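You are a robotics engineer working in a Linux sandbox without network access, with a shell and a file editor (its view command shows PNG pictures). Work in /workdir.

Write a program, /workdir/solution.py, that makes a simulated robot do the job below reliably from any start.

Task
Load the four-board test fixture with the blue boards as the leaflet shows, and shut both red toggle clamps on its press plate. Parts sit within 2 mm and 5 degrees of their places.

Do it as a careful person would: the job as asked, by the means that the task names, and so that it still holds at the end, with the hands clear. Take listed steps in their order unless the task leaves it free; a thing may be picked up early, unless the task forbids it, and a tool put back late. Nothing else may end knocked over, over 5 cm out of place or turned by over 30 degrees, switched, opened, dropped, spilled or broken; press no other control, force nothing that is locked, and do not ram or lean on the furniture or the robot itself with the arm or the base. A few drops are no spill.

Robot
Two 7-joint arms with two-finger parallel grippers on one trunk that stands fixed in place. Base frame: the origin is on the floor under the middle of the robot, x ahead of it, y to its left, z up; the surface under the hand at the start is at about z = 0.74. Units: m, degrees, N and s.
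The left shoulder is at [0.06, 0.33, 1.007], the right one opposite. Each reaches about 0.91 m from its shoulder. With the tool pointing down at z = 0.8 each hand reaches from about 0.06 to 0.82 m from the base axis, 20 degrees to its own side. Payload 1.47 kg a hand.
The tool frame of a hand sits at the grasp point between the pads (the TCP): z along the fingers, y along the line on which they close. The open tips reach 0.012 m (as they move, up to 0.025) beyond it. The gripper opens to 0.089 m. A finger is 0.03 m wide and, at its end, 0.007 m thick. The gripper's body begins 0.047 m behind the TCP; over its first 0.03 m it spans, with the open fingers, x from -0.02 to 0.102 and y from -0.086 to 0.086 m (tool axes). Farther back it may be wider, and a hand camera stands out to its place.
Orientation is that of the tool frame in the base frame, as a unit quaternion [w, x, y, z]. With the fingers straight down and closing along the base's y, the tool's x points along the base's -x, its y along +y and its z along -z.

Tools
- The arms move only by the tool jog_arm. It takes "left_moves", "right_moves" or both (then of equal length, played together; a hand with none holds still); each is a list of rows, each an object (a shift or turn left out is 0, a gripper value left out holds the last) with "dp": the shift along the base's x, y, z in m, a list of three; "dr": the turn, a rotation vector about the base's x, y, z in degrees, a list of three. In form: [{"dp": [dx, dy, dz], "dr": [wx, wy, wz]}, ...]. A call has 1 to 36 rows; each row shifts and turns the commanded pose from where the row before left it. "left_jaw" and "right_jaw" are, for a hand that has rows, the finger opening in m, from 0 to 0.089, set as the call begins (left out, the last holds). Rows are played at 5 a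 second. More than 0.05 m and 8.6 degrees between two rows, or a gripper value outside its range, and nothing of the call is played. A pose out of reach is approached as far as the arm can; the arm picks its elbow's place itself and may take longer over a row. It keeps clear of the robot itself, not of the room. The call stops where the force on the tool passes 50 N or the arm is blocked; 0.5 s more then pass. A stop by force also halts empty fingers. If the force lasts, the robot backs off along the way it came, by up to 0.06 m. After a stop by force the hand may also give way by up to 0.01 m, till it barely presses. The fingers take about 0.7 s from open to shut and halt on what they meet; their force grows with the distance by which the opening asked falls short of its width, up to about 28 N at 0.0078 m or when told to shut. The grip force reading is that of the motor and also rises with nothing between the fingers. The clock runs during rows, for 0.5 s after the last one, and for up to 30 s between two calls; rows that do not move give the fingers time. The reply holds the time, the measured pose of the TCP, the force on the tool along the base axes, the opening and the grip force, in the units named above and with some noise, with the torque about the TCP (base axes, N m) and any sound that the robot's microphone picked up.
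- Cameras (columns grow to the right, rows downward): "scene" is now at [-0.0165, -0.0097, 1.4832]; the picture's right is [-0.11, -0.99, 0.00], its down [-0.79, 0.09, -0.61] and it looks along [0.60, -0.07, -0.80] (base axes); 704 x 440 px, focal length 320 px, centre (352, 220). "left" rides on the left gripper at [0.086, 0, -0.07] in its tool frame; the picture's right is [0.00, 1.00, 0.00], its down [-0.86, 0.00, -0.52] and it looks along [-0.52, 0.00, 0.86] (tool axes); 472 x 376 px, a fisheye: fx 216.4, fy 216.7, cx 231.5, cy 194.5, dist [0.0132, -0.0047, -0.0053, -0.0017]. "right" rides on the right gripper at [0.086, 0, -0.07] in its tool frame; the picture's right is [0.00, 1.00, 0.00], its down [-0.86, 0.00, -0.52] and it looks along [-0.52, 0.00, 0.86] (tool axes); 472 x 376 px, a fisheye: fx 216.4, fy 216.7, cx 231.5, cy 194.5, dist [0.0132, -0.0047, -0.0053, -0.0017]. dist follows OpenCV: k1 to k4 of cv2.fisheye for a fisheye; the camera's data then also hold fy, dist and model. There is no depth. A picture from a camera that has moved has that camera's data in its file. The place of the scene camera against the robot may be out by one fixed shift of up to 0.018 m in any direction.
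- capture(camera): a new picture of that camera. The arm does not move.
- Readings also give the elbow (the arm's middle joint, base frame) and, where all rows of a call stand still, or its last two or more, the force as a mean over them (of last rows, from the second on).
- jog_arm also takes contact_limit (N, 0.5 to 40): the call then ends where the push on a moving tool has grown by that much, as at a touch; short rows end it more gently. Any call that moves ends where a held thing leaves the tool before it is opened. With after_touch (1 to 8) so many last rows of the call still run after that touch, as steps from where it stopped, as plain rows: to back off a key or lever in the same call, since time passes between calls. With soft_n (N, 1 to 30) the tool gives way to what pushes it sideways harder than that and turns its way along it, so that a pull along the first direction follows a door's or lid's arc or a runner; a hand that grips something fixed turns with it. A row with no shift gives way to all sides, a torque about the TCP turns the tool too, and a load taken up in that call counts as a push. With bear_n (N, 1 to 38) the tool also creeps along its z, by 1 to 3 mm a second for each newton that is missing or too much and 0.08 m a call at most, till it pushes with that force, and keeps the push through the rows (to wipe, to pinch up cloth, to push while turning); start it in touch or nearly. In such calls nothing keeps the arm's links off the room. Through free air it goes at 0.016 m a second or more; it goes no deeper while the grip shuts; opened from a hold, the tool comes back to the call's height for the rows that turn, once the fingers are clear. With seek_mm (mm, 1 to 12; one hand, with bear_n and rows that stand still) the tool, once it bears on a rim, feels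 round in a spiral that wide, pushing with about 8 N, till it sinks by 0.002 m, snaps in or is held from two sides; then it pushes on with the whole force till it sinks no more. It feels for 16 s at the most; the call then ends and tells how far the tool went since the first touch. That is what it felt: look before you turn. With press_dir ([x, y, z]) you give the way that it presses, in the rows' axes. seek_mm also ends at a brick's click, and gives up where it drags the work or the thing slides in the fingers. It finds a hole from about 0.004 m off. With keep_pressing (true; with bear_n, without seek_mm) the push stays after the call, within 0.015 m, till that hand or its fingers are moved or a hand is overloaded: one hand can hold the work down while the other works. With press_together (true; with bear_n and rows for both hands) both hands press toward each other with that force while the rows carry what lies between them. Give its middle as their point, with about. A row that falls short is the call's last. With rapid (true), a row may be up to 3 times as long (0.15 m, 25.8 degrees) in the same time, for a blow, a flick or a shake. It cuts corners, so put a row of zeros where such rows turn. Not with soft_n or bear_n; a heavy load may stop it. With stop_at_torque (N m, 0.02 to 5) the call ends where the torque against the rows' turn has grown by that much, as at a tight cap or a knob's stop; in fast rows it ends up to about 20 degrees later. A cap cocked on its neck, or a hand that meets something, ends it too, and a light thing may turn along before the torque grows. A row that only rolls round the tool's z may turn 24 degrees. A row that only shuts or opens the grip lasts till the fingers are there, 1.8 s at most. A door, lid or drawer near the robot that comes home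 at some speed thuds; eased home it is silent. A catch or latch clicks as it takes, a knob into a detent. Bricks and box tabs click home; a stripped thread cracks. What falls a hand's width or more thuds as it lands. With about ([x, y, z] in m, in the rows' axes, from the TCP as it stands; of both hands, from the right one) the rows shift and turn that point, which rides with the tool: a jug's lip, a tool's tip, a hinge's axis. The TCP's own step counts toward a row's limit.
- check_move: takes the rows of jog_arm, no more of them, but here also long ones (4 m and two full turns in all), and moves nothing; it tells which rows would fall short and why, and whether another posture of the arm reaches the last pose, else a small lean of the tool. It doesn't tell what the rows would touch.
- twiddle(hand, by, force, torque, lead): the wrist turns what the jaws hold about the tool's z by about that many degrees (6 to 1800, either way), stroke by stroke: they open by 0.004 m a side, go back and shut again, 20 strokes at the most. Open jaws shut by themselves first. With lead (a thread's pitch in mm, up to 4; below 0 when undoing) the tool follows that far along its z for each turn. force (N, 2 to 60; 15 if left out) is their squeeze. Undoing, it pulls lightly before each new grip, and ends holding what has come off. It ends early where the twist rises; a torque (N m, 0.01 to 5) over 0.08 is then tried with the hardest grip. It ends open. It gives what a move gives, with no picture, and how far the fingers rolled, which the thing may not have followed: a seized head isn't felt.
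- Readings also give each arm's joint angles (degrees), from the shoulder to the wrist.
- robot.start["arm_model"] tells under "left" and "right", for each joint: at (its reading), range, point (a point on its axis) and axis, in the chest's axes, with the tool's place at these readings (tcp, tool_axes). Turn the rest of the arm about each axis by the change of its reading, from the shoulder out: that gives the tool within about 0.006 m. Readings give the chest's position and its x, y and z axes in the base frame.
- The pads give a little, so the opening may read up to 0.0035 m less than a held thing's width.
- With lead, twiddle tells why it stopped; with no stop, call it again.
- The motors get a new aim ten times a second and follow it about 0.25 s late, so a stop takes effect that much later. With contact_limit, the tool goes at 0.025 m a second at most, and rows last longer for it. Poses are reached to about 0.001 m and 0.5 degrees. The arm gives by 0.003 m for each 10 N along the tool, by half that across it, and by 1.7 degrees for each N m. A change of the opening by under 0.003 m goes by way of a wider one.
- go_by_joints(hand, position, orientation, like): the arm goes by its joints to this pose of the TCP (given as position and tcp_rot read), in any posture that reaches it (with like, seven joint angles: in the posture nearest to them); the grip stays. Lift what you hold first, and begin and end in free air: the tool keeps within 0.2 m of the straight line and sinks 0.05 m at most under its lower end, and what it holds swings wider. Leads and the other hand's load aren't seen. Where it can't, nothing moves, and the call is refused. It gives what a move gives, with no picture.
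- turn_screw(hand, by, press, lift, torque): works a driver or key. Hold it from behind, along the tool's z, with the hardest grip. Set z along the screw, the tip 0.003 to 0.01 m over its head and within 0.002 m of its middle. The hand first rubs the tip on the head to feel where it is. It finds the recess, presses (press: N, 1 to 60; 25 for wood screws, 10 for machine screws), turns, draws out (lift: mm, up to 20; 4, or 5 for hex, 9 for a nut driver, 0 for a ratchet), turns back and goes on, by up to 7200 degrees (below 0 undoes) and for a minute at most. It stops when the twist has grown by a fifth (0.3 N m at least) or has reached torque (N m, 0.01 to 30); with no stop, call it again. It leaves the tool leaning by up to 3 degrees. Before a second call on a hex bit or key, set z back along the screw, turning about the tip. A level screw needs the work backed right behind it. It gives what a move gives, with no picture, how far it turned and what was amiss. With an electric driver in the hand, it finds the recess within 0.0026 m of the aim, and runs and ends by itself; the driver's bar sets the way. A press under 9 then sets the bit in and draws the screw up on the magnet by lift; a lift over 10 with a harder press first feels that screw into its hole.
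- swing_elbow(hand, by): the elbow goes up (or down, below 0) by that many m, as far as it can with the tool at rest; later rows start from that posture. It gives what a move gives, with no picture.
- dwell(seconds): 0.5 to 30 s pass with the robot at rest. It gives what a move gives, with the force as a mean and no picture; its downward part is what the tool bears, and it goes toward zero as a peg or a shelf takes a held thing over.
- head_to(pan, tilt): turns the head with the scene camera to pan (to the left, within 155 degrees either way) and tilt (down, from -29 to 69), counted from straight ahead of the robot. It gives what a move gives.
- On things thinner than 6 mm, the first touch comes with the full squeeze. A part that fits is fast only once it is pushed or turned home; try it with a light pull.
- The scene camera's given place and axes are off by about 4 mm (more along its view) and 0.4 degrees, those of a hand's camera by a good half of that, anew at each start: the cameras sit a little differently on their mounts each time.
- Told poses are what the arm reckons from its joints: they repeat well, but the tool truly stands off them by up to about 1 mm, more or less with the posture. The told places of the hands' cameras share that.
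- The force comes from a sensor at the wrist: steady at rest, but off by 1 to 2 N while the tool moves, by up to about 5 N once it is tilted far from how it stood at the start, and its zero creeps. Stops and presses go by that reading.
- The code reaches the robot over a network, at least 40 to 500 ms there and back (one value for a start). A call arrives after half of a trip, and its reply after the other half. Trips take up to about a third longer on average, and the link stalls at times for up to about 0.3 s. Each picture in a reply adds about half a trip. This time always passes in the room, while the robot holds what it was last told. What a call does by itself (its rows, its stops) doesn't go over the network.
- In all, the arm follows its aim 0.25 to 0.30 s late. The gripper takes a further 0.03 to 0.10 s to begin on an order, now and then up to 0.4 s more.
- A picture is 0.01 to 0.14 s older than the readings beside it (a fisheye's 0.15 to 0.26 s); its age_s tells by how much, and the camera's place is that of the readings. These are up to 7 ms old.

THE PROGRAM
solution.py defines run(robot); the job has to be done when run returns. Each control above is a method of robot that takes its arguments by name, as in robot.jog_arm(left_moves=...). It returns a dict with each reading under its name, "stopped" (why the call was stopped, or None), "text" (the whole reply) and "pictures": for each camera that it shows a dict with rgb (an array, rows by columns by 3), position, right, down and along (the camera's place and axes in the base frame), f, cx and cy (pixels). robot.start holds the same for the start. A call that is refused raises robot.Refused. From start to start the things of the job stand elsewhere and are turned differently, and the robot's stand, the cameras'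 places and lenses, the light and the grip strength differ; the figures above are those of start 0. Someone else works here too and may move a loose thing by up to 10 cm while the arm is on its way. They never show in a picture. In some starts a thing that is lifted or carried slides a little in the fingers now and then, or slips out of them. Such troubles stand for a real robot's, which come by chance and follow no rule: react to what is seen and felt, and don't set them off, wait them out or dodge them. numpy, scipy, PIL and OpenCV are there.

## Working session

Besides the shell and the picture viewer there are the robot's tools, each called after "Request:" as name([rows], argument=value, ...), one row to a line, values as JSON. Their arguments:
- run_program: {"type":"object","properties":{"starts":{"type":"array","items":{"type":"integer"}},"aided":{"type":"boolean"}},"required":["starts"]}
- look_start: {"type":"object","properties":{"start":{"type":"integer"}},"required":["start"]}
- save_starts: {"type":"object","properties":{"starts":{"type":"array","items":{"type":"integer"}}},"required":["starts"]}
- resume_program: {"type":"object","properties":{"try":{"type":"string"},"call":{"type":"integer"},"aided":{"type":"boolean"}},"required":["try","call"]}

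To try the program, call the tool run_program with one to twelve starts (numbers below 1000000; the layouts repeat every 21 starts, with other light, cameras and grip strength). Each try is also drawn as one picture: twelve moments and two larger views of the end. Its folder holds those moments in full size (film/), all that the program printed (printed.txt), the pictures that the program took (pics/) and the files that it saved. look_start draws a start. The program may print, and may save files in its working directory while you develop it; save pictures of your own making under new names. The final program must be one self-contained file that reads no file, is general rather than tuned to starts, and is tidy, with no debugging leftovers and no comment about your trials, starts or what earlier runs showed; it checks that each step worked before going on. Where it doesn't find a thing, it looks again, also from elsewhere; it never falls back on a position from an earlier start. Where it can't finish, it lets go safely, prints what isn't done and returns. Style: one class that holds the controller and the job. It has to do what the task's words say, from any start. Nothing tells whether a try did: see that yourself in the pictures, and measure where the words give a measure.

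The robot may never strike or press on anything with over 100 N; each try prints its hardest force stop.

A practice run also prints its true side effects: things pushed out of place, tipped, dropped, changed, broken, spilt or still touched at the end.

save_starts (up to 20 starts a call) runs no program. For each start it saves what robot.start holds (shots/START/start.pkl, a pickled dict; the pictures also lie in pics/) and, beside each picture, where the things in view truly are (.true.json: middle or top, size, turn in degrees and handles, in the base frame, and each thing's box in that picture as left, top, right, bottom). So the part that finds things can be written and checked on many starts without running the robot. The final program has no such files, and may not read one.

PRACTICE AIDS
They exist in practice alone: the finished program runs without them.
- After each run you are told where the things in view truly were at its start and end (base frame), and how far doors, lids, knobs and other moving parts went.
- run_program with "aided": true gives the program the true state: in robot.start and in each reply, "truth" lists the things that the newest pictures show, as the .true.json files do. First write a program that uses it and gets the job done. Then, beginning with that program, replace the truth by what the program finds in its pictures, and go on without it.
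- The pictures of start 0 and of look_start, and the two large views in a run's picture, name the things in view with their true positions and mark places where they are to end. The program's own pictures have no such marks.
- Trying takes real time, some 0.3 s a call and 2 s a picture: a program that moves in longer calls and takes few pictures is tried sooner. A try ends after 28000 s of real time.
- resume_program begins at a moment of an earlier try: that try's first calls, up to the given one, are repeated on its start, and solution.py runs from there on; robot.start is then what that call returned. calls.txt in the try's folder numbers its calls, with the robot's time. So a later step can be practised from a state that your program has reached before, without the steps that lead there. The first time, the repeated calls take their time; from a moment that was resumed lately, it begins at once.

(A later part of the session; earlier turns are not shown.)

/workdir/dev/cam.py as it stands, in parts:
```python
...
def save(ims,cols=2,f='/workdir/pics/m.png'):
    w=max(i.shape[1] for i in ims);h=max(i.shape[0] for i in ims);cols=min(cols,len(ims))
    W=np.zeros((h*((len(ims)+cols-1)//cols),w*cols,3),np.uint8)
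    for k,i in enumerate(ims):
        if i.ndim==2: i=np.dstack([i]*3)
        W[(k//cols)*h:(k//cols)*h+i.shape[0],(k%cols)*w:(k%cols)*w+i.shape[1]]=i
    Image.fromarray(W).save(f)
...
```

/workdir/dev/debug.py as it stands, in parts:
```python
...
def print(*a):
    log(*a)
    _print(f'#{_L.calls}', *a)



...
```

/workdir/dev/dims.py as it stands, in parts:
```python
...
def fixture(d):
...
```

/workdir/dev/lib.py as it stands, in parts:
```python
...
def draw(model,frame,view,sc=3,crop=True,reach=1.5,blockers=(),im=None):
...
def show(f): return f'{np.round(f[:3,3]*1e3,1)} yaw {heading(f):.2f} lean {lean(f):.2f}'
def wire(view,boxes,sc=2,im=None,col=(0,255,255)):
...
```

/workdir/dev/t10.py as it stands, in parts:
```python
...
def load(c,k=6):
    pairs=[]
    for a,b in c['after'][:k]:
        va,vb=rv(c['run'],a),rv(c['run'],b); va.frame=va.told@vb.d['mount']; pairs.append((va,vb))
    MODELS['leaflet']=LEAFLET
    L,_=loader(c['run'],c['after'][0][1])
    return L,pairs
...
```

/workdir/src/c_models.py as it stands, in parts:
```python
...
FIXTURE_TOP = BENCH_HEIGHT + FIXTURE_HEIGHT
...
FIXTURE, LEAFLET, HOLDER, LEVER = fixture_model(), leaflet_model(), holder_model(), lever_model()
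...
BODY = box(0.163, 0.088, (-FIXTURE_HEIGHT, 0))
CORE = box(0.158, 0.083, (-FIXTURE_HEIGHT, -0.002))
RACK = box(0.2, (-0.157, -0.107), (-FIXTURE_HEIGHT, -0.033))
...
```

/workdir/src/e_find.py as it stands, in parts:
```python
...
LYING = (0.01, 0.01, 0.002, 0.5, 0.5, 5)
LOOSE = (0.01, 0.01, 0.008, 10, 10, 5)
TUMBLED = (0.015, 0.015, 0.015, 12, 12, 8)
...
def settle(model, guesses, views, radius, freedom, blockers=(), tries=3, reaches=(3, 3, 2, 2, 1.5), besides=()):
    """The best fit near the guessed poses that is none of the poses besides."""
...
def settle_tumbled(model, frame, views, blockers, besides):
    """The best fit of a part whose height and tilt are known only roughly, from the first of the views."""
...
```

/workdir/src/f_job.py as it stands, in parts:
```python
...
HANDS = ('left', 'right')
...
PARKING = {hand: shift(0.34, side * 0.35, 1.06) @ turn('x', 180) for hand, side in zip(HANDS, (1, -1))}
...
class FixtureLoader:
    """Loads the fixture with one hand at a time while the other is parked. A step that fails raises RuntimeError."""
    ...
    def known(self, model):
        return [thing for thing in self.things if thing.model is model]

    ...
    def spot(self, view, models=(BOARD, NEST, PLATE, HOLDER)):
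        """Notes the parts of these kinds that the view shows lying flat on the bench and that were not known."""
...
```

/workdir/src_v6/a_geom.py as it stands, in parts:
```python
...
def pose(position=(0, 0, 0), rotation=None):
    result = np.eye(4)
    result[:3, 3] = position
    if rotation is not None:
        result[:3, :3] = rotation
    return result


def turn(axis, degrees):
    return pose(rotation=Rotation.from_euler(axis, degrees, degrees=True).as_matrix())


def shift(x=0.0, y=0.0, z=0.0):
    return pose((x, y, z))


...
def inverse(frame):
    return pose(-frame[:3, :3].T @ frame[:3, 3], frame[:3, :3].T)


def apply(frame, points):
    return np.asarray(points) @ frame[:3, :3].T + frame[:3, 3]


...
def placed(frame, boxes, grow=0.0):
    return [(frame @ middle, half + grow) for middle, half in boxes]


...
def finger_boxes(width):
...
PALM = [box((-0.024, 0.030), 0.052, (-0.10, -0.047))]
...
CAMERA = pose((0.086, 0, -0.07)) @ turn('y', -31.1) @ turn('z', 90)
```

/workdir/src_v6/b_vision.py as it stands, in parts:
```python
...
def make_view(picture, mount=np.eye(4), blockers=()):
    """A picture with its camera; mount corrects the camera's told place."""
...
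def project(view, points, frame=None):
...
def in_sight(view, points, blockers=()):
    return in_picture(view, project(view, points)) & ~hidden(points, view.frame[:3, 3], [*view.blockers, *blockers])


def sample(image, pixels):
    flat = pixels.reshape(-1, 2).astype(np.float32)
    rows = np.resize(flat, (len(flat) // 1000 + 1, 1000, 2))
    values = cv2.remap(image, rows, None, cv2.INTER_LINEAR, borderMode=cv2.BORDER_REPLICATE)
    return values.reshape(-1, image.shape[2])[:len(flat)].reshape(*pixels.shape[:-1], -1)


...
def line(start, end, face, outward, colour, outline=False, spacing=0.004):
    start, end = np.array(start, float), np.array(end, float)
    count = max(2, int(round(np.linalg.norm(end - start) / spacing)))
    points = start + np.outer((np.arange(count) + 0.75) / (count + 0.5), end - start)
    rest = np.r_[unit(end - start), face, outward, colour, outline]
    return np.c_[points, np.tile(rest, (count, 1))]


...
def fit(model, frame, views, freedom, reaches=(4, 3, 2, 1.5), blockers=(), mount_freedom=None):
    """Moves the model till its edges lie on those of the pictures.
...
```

View /workdir/pics/m.png

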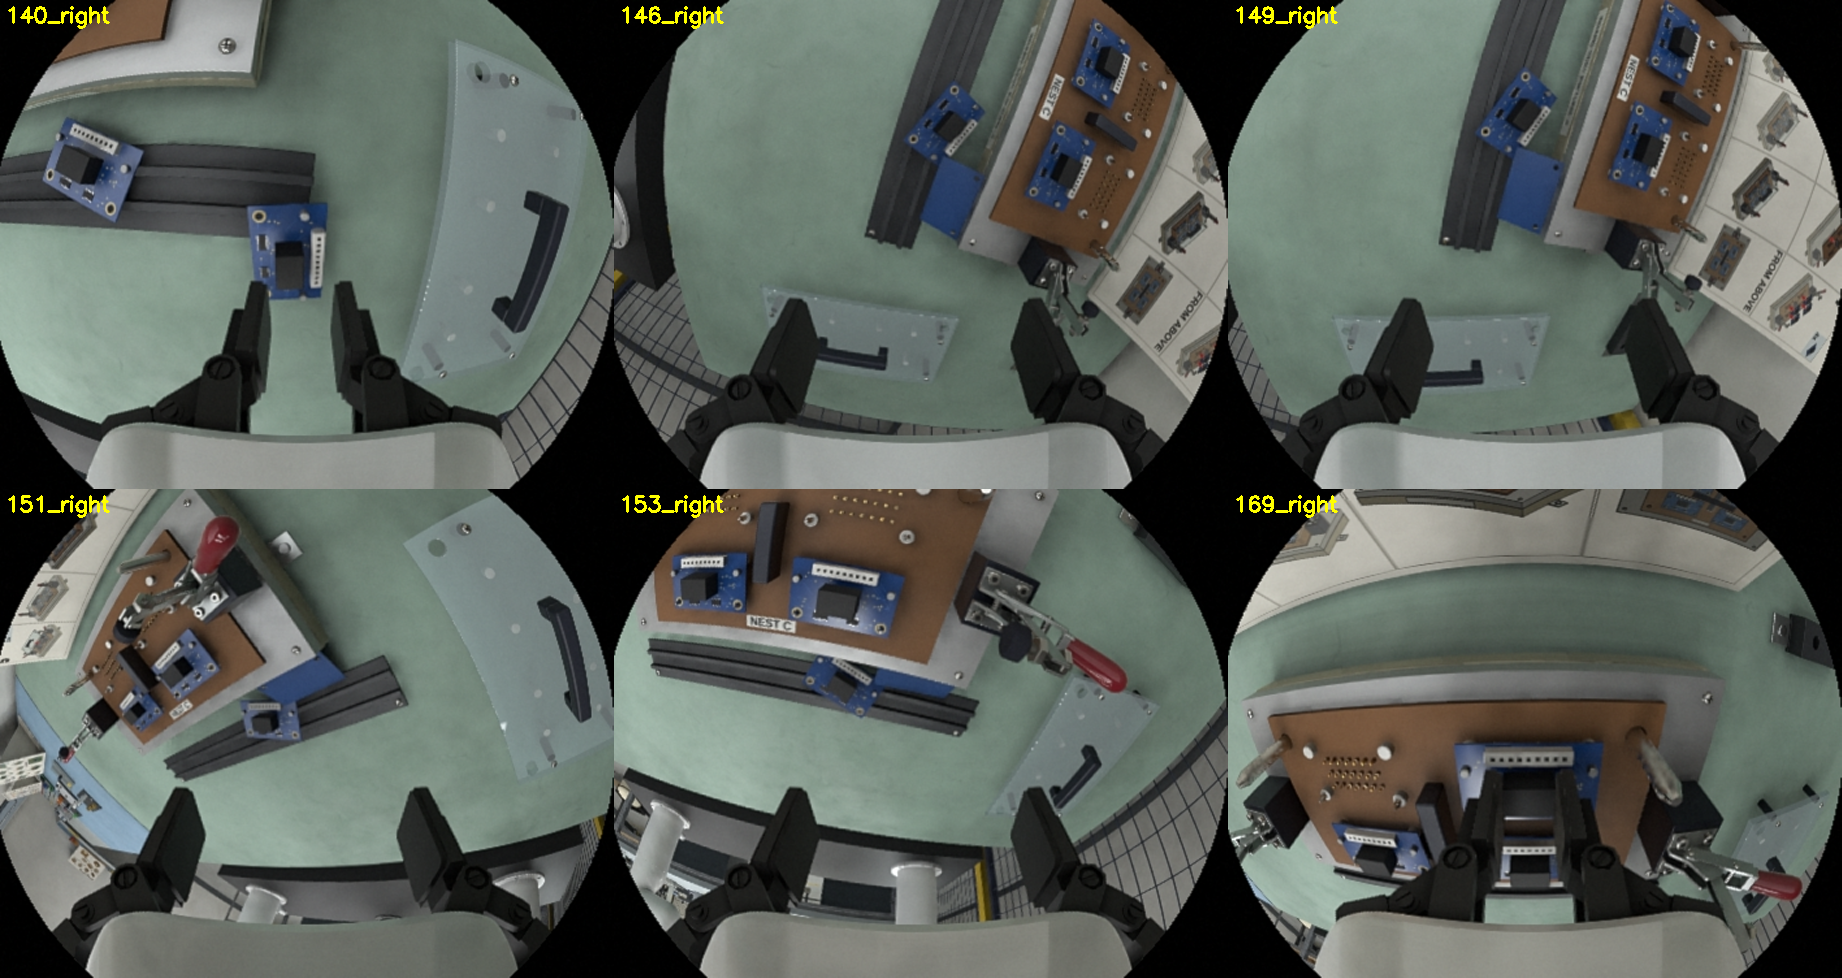

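View /workdir/pics/m2.png

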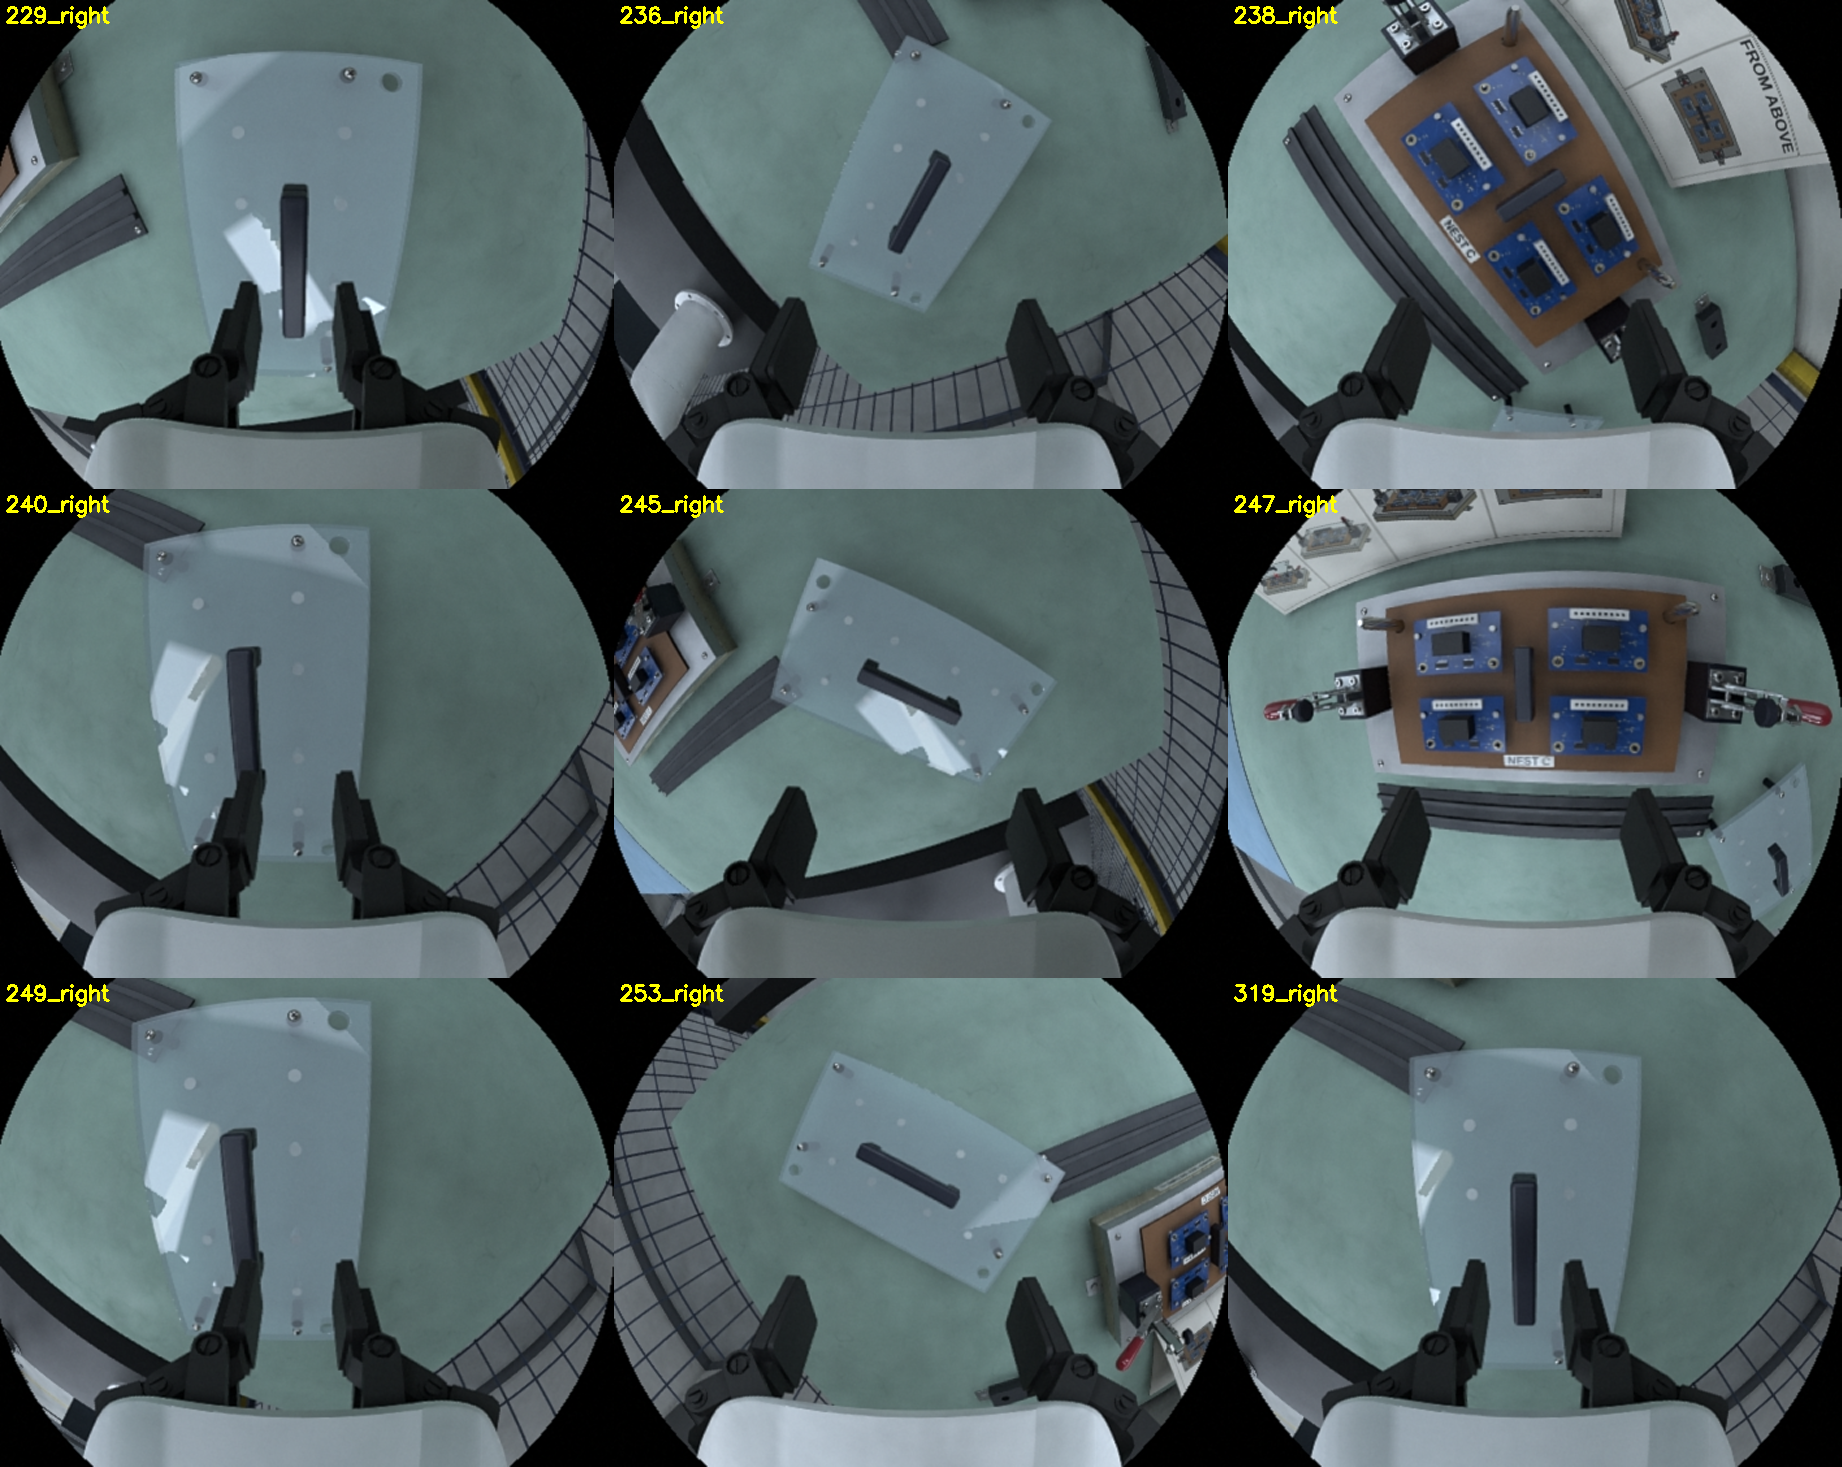

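```bash
cd /workdir && cat >> dev/lib.py <<'EOF'
def pv(run,name,mount=np.eye(4),width=0.089):
    """A view from a run's pics folder."""
    from PIL import Image
    p=json.load(open(f'/workdir/runs/{run}/pics/{name}.json')); p['rgb']=np.array(Image.open(f'/workdir/runs/{run}/pics/{name}.png').convert('RGB'))
    v=make_view(p,mount); v.tool=v.told@inverse(CAMERA); v.raw=p['rgb']
    if 'scene' not in name: v.blockers=placed(v.tool,finger_boxes(width)+PALM,0.0025)
    return v
def pcal(run,names,fixture):
    views=[pv(run,n) for n in names]
    for v in views:
        f=settle(FIXTURE,[fixture@turn('z',a) for a in range(-1,2)],[v],0.012,(0.01,0.01,0.01,0.5,0.5,3),tries=5)
        v.frame=fixture@inverse(f.frame)@v.frame
    m=np.mean([(inverse(v.told)@v.frame)[:3,3] for v in views],0)
    for v in views: v.frame=v.told@pose(m)
    f=fit(FIXTURE,fixture,views,(0.005,0.005,3e-5,0.005,0.005,1),(4,3,3,2,2,1.5),mount_freedom=(0.004,0.004,0.004,0.5,0.5,0.5))
    return f.frame,pose(m)@f.mount,f.quality
def blank(fixture,things,hand,tool,start=0):
    st=pickle.load(open(f'/workdir/shots/{start}/start.pkl','rb'))
    L=FixtureLoader(SimpleNamespace(start=st)); L.fixture=fixture; L.hand=hand
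    L.things=[SimpleNamespace(model=m,frame=f,seat=s) for m,f,s in things]
    L.tools={h:PARKING[h] for h in HANDS}; L.tools[hand]=tool
    L.tool=lambda hand=None: L.tools[hand or L.hand]
    return L
EOF
cat > dev/t141.py <<'EOF'
exec(open('/workdir/dev/lib.py').read())
run='027_start141'
fx,mount,q=pcal(run,['018_right','020_right','023_right'],shift(0.688,0,FIXTURE_TOP)@turn('z',-90)); print(show(fx),q,mount[:3,3])
L=blank(fx,[(LEAFLET,fx@shift(0,0.125,-0.042),None)],'right',PARKING['right'])
ims=[]
for n,n2 in (('236_right','240_right'),('245_right','249_right'),('253_right','258_right'),('314_right','319_right')):
    v=pv(run,n,mount); L.things=L.things[:1]; L.spot(v,[PLATE]); t=L.known(PLATE)[0]
    f=fit(PLATE,t.frame,[v],LYING,(1.5,)); print(n,show(t.frame),f.quality,f.count)
    ims.append(draw(PLATE,t.frame,v,1,False))
    g=settle_tumbled(PLATE,t.frame,[v],(),()); print('   tumbled',show(g.frame),g.quality,g.count)
    g=fit(PLATE,t.frame,[v],LOOSE,(6,4,3,3,2,2,1.5)); print('   loose',show(g.frame),g.quality,g.count)
    w=pv(run,n2,mount,0.034)
    f=settle(PLATE,[t.frame@turn('z',a) for a in (-4,0,4,176,180,184)],[w],0.01,LOOSE); print('   reloc',show(f.frame),f.quality,f.count)
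    ims.append(draw(PLATE,f.frame,w,1,False))
    g=settle_tumbled(PLATE,f.frame,[w],(),()); print('   tumbled',show(g.frame),g.quality,g.count)
    ims.append(draw(PLATE,g.frame,w,1,False))
save(np.vstack([np.hstack(ims[i:i+3]) for i in range(0,12,3)]),'pics/m.png') if 0 else cv2.imwrite('pics/m.png',np.vstack([np.hstack(ims[i:i+3]) for i in range(0,12,3)])[...,::-1])
EOF
time python dev/t141.py
```

```text
[687.6  -0.5 782. ] yaw -90.16 lean 0.00 0.9747762408462164 [ 0.003   0.0002 -0.0034]
236_right [ 479.1 -309.5  739.4] yaw -143.93 lean 0.13 0.8761904761904762 276
   tumbled [ 479.  -309.5  739.3] yaw -143.95 lean 0.25 0.8825396825396825 278
   loose [ 479.1 -309.5  739.3] yaw -143.95 lean 0.24 0.8793650793650793 277
   reloc [ 479.3 -310.1  740. ] yaw -143.92 lean 0.30 0.9221311475409836 225
   tumbled [ 479.3 -310.1  740. ] yaw -143.92 lean 0.30 0.9221311475409836 225
245_right [ 481.3 -309.1  739.5] yaw -143.87 lean 0.13 0.8757961783439491 275
   tumbled [ 481.3 -309.2  739.4] yaw -143.87 lean 0.29 0.8821656050955414 277
   loose [ 481.3 -309.2  739.4] yaw -143.87 lean 0.29 0.8726114649681529 274
   reloc [ 480.7 -309.1  739.6] yaw -143.91 lean 0.18 0.8536585365853658 210
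   tumbled [ 480.7 -309.1  739.6] yaw -143.91 lean 0.18 0.8577235772357723 211
253_right [ 480.6 -309.3  740. ] yaw -143.94 lean 0.17 0.9448051948051948 291
   tumbled [ 480.6 -309.3  740. ] yaw -143.96 lean 0.31 0.9448051948051948 291
   loose [ 480.6 -309.3  740. ] yaw -143.96 lean 0.31 0.9448051948051948 291
   reloc [ 481.3 -309.2  740. ] yaw -144.01 lean 0.27 0.8791666666666667 211
   tumbled [ 481.3 -309.2  740. ] yaw -144.01 lean 0.27 0.8791666666666667 211
314_right [ 484.5 -308.6  739.7] yaw -144.21 lean 0.10 0.8738170347003155 277
   tumbled [ 484.5 -308.5  739.7] yaw -144.22 lean 0.16 0.8738170347003155 277
   loose [ 484.5 -308.6  739.7] yaw -144.22 lean 0.17 0.8706624605678234 276
   reloc [ 483.9 -308.8  740.3] yaw -144.25 lean 0.20 0.892018779342723 190
   tumbled [ 483.9 -308.7  740.3] yaw -144.25 lean 0.19 0.8967136150234741 191
real	0m16.261s
user	0m16.151s
sys	0m0.688s
```

View /workdir/pics/m.png

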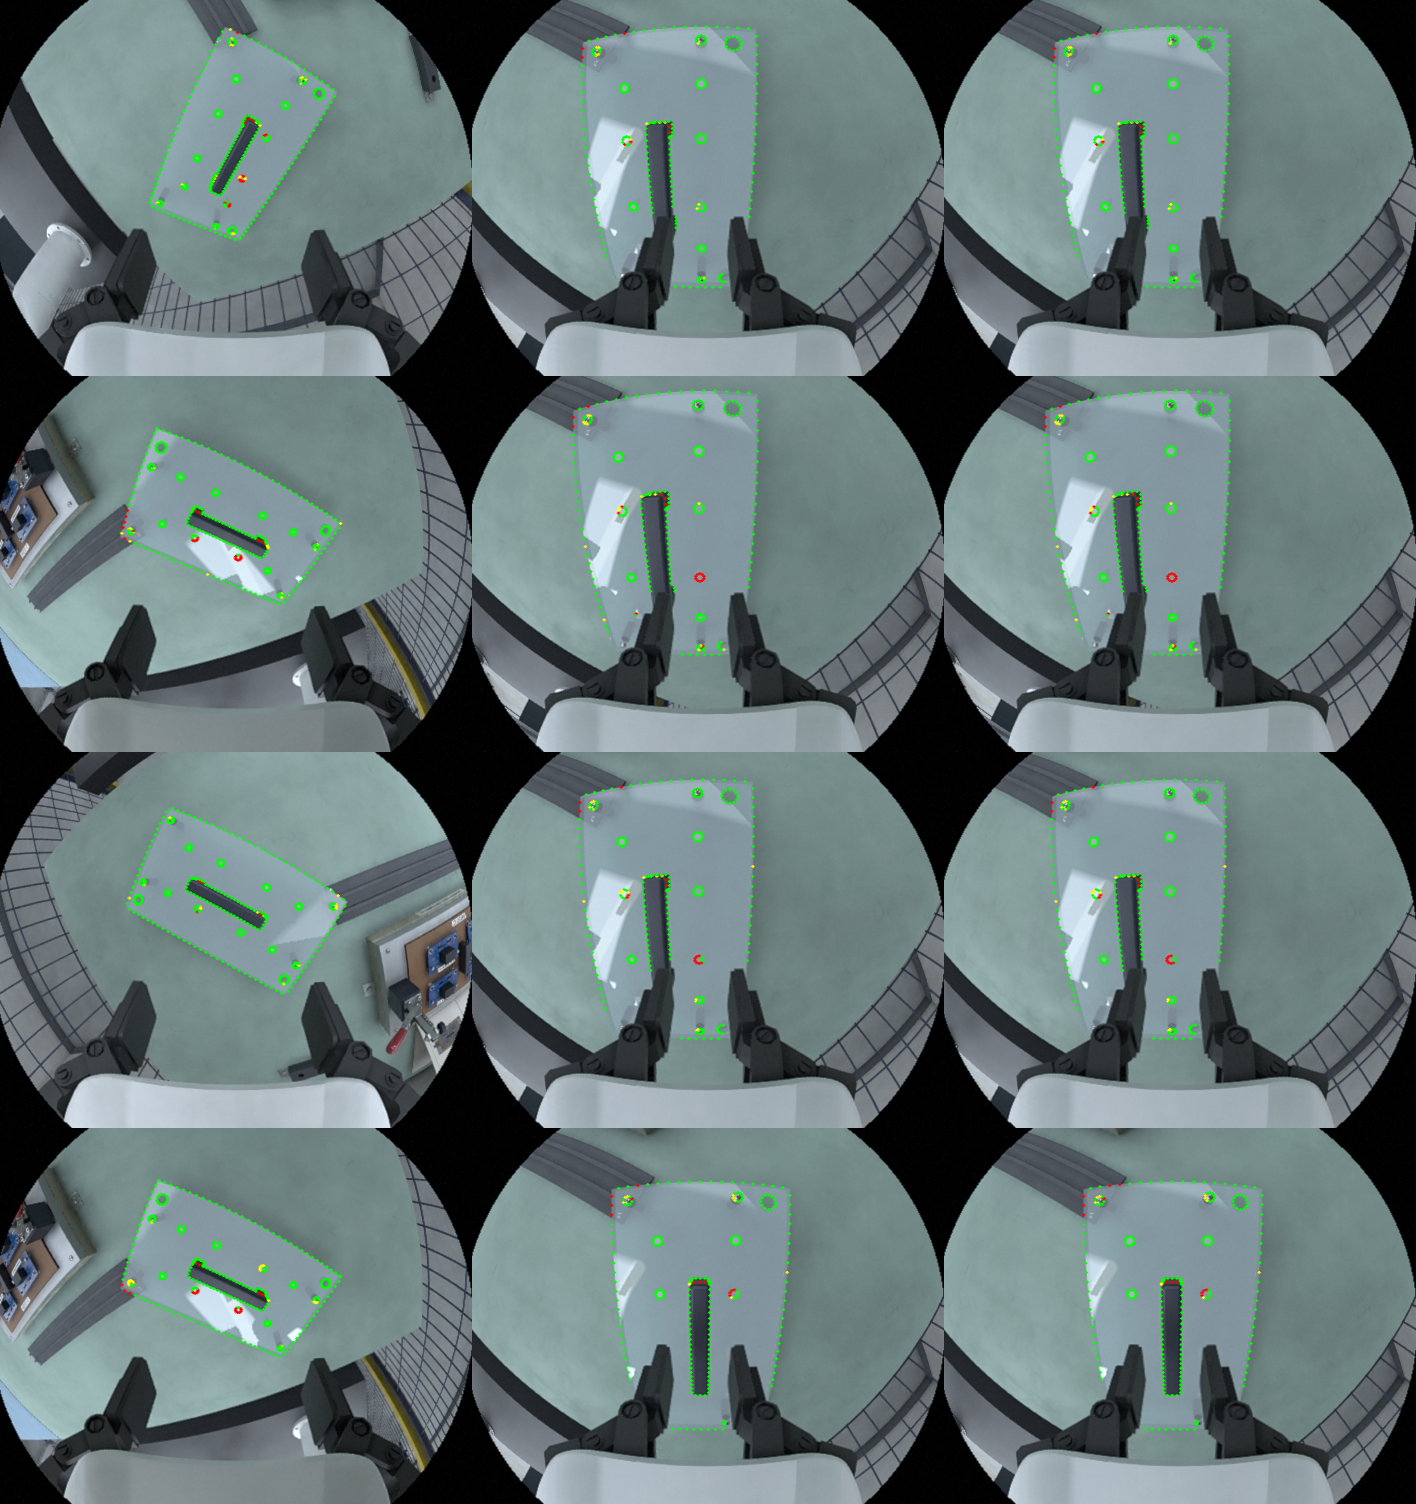

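```bash
cd /workdir && cat > dev/t132.py <<'EOF'
exec(open('/workdir/dev/lib.py').read())
run='027_start132'
fx,mount,q=pcal(run,['019_right','021_right','024_right'],shift(0.688,-0.05,FIXTURE_TOP)@turn('z',-90)); print(show(fx),q,mount[:3,3])
names=[n[:-4] for n in sorted(os.listdir(f'runs/{run}/pics')) if n.endswith('png') and 175<=int(n[:3])<=215]
views=[pv(run,n,mount) for n in names]
g=[shift(0.582,-0.174,0.751)@turn('z',-97)@turn('x',180+t)@shift(z=-0.0087) for t in range(-50,51,5)]
scr=placed(fx,[CORE])
f=settle(BOARD,g,views,0.005,TUMBLED,scr,8,(4,3,3,2,2,1.5)); print(show(f.frame),f.quality,f.count); loc=inverse(fx)@f.frame; print(loc)
pickle.dump((fx,mount,f.frame),open('dev/s132.pkl','wb'))
ims=[]
for v in views[:12]:
    im=wire(v,placed(fx,[RACK,BODY]),3); im=draw(BOARD,f.frame,v,3,False,blockers=scr,im=im)
    c=(project(v,f.frame[:3,3])*3).astype(int); im=np.pad(im,((200,200),(200,200),(0,0))); ims.append(im[c[1]:c[1]+400,c[0]:c[0]+400])
cv2.imwrite('pics/m.png',np.vstack([np.hstack(ims[i:i+4]) for i in range(0,12,4)])[...,::-1])
EOF
time python dev/t132.py
```

```text
[687.9 -50.4 782. ] yaw -90.34 lean 0.00 0.986088379705401 [ 0.0011  0.0008 -0.0014]
[ 578.8 -174.8  759.2] yaw -97.18 lean 156.87 0.9237735849056604 1224
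[[ 0.9929 -0.1091  0.0478  0.125 ]
 [-0.1191 -0.9132  0.3898 -0.1083]
 [ 0.0011 -0.3927 -0.9196 -0.0228]
 [ 0.      0.      0.      1.    ]]
real	0m3.286s
user	0m3.294s
sys	0m0.176s
```

View /workdir/pics/m.png

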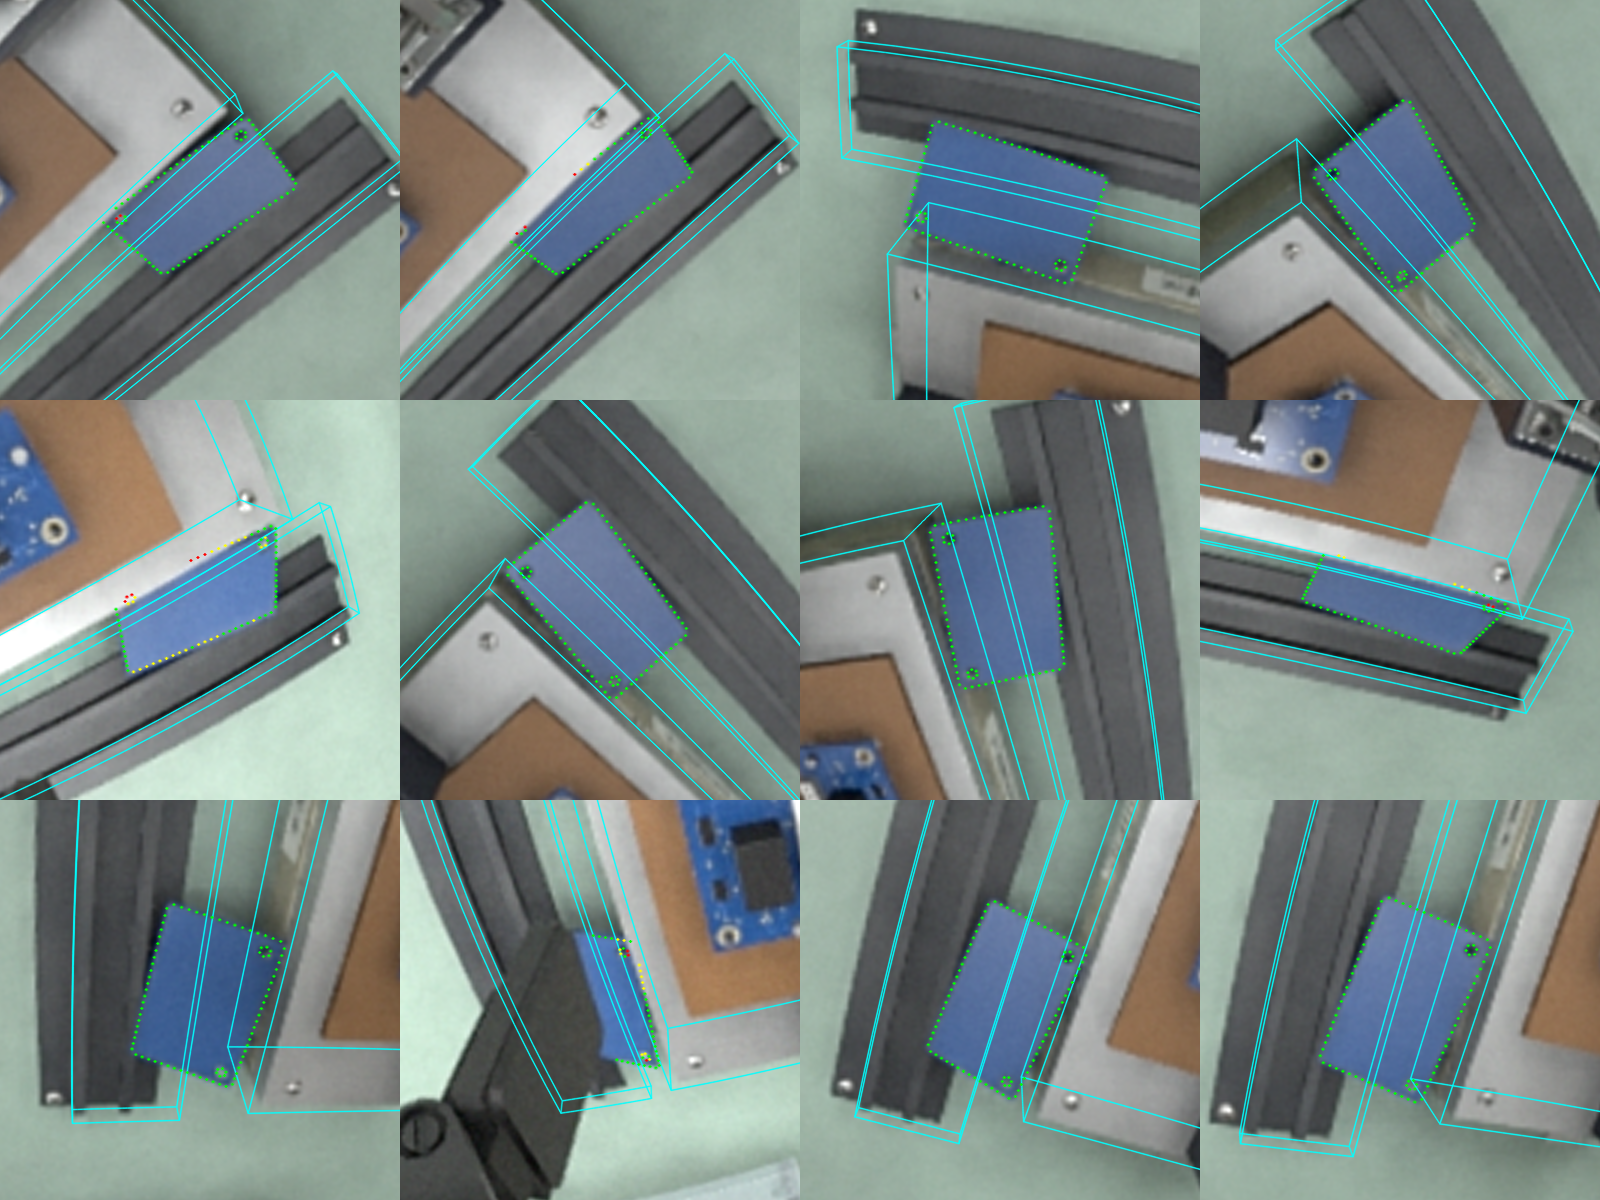

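```bash
cd /workdir && cat > dev/track.py <<'EOF'
exec(open('/workdir/dev/lib.py').read())
FX={131:(.688,-.05),132:(.688,-.05),133:(.638,-.05),134:(.688,-.05),135:(.688,-.1),136:(.638,.1),137:(.638,.05),138:(.638,0),139:(.638,-.05),140:(.688,.05),141:(.688,0),142:(.638,.1)}
rows=[]
for s,(x,y) in FX.items():
    run=f'027_start{s}'
    names=[n[:-4] for n in sorted(os.listdir(f'runs/{run}/pics')) if n.endswith('right.png') and int(n[:3])>0][:3]
    fx,mount,q=pcal(run,names,shift(x,y,FIXTURE_TOP)@turn('z',-90))
    best=None
    for n in names:
        v=pv(run,n,mount)
        X,Y=np.meshgrid(np.arange(-0.24,0.24,0.0005),np.arange(-0.07,-0.2,-0.0005))
        P=apply(fx,np.stack([X,Y,0*X-0.040],-1)); px=project(v,P); ok=in_sight(v,P.reshape(-1,3)).reshape(X.shape)
        im=(255*np.clip(sample(v.rgb,px)*0.5,0,1)**0.8*ok[...,None]).astype(np.uint8)
        if best is None or ok.mean()>best[0]: best=(ok.mean(),im)
    im=best[1].copy()
    for yy in (-0.107,-0.157): cv2.line(im,(0,int((-0.07-yy)/0.0005)),(959,int((-0.07-yy)/0.0005)),(0,255,255),1)
    for xx in (-0.2,0.2): cv2.line(im,(int((xx+0.24)/0.0005),0),(int((xx+0.24)/0.0005),259),(0,255,255),1)
    cv2.putText(im,f'{s} {x} {y} {q:.2f}',(5,20),0,.7,(255,255,0),2); rows.append(im)
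cv2.imwrite('pics/m.png',np.vstack([np.hstack(rows[i:i+2]) for i in range(0,12,2)])[...,::-1])
EOF
time python dev/track.py
```

```text
real	0m15.059s
user	0m25.919s
sys	0m0.407s
```

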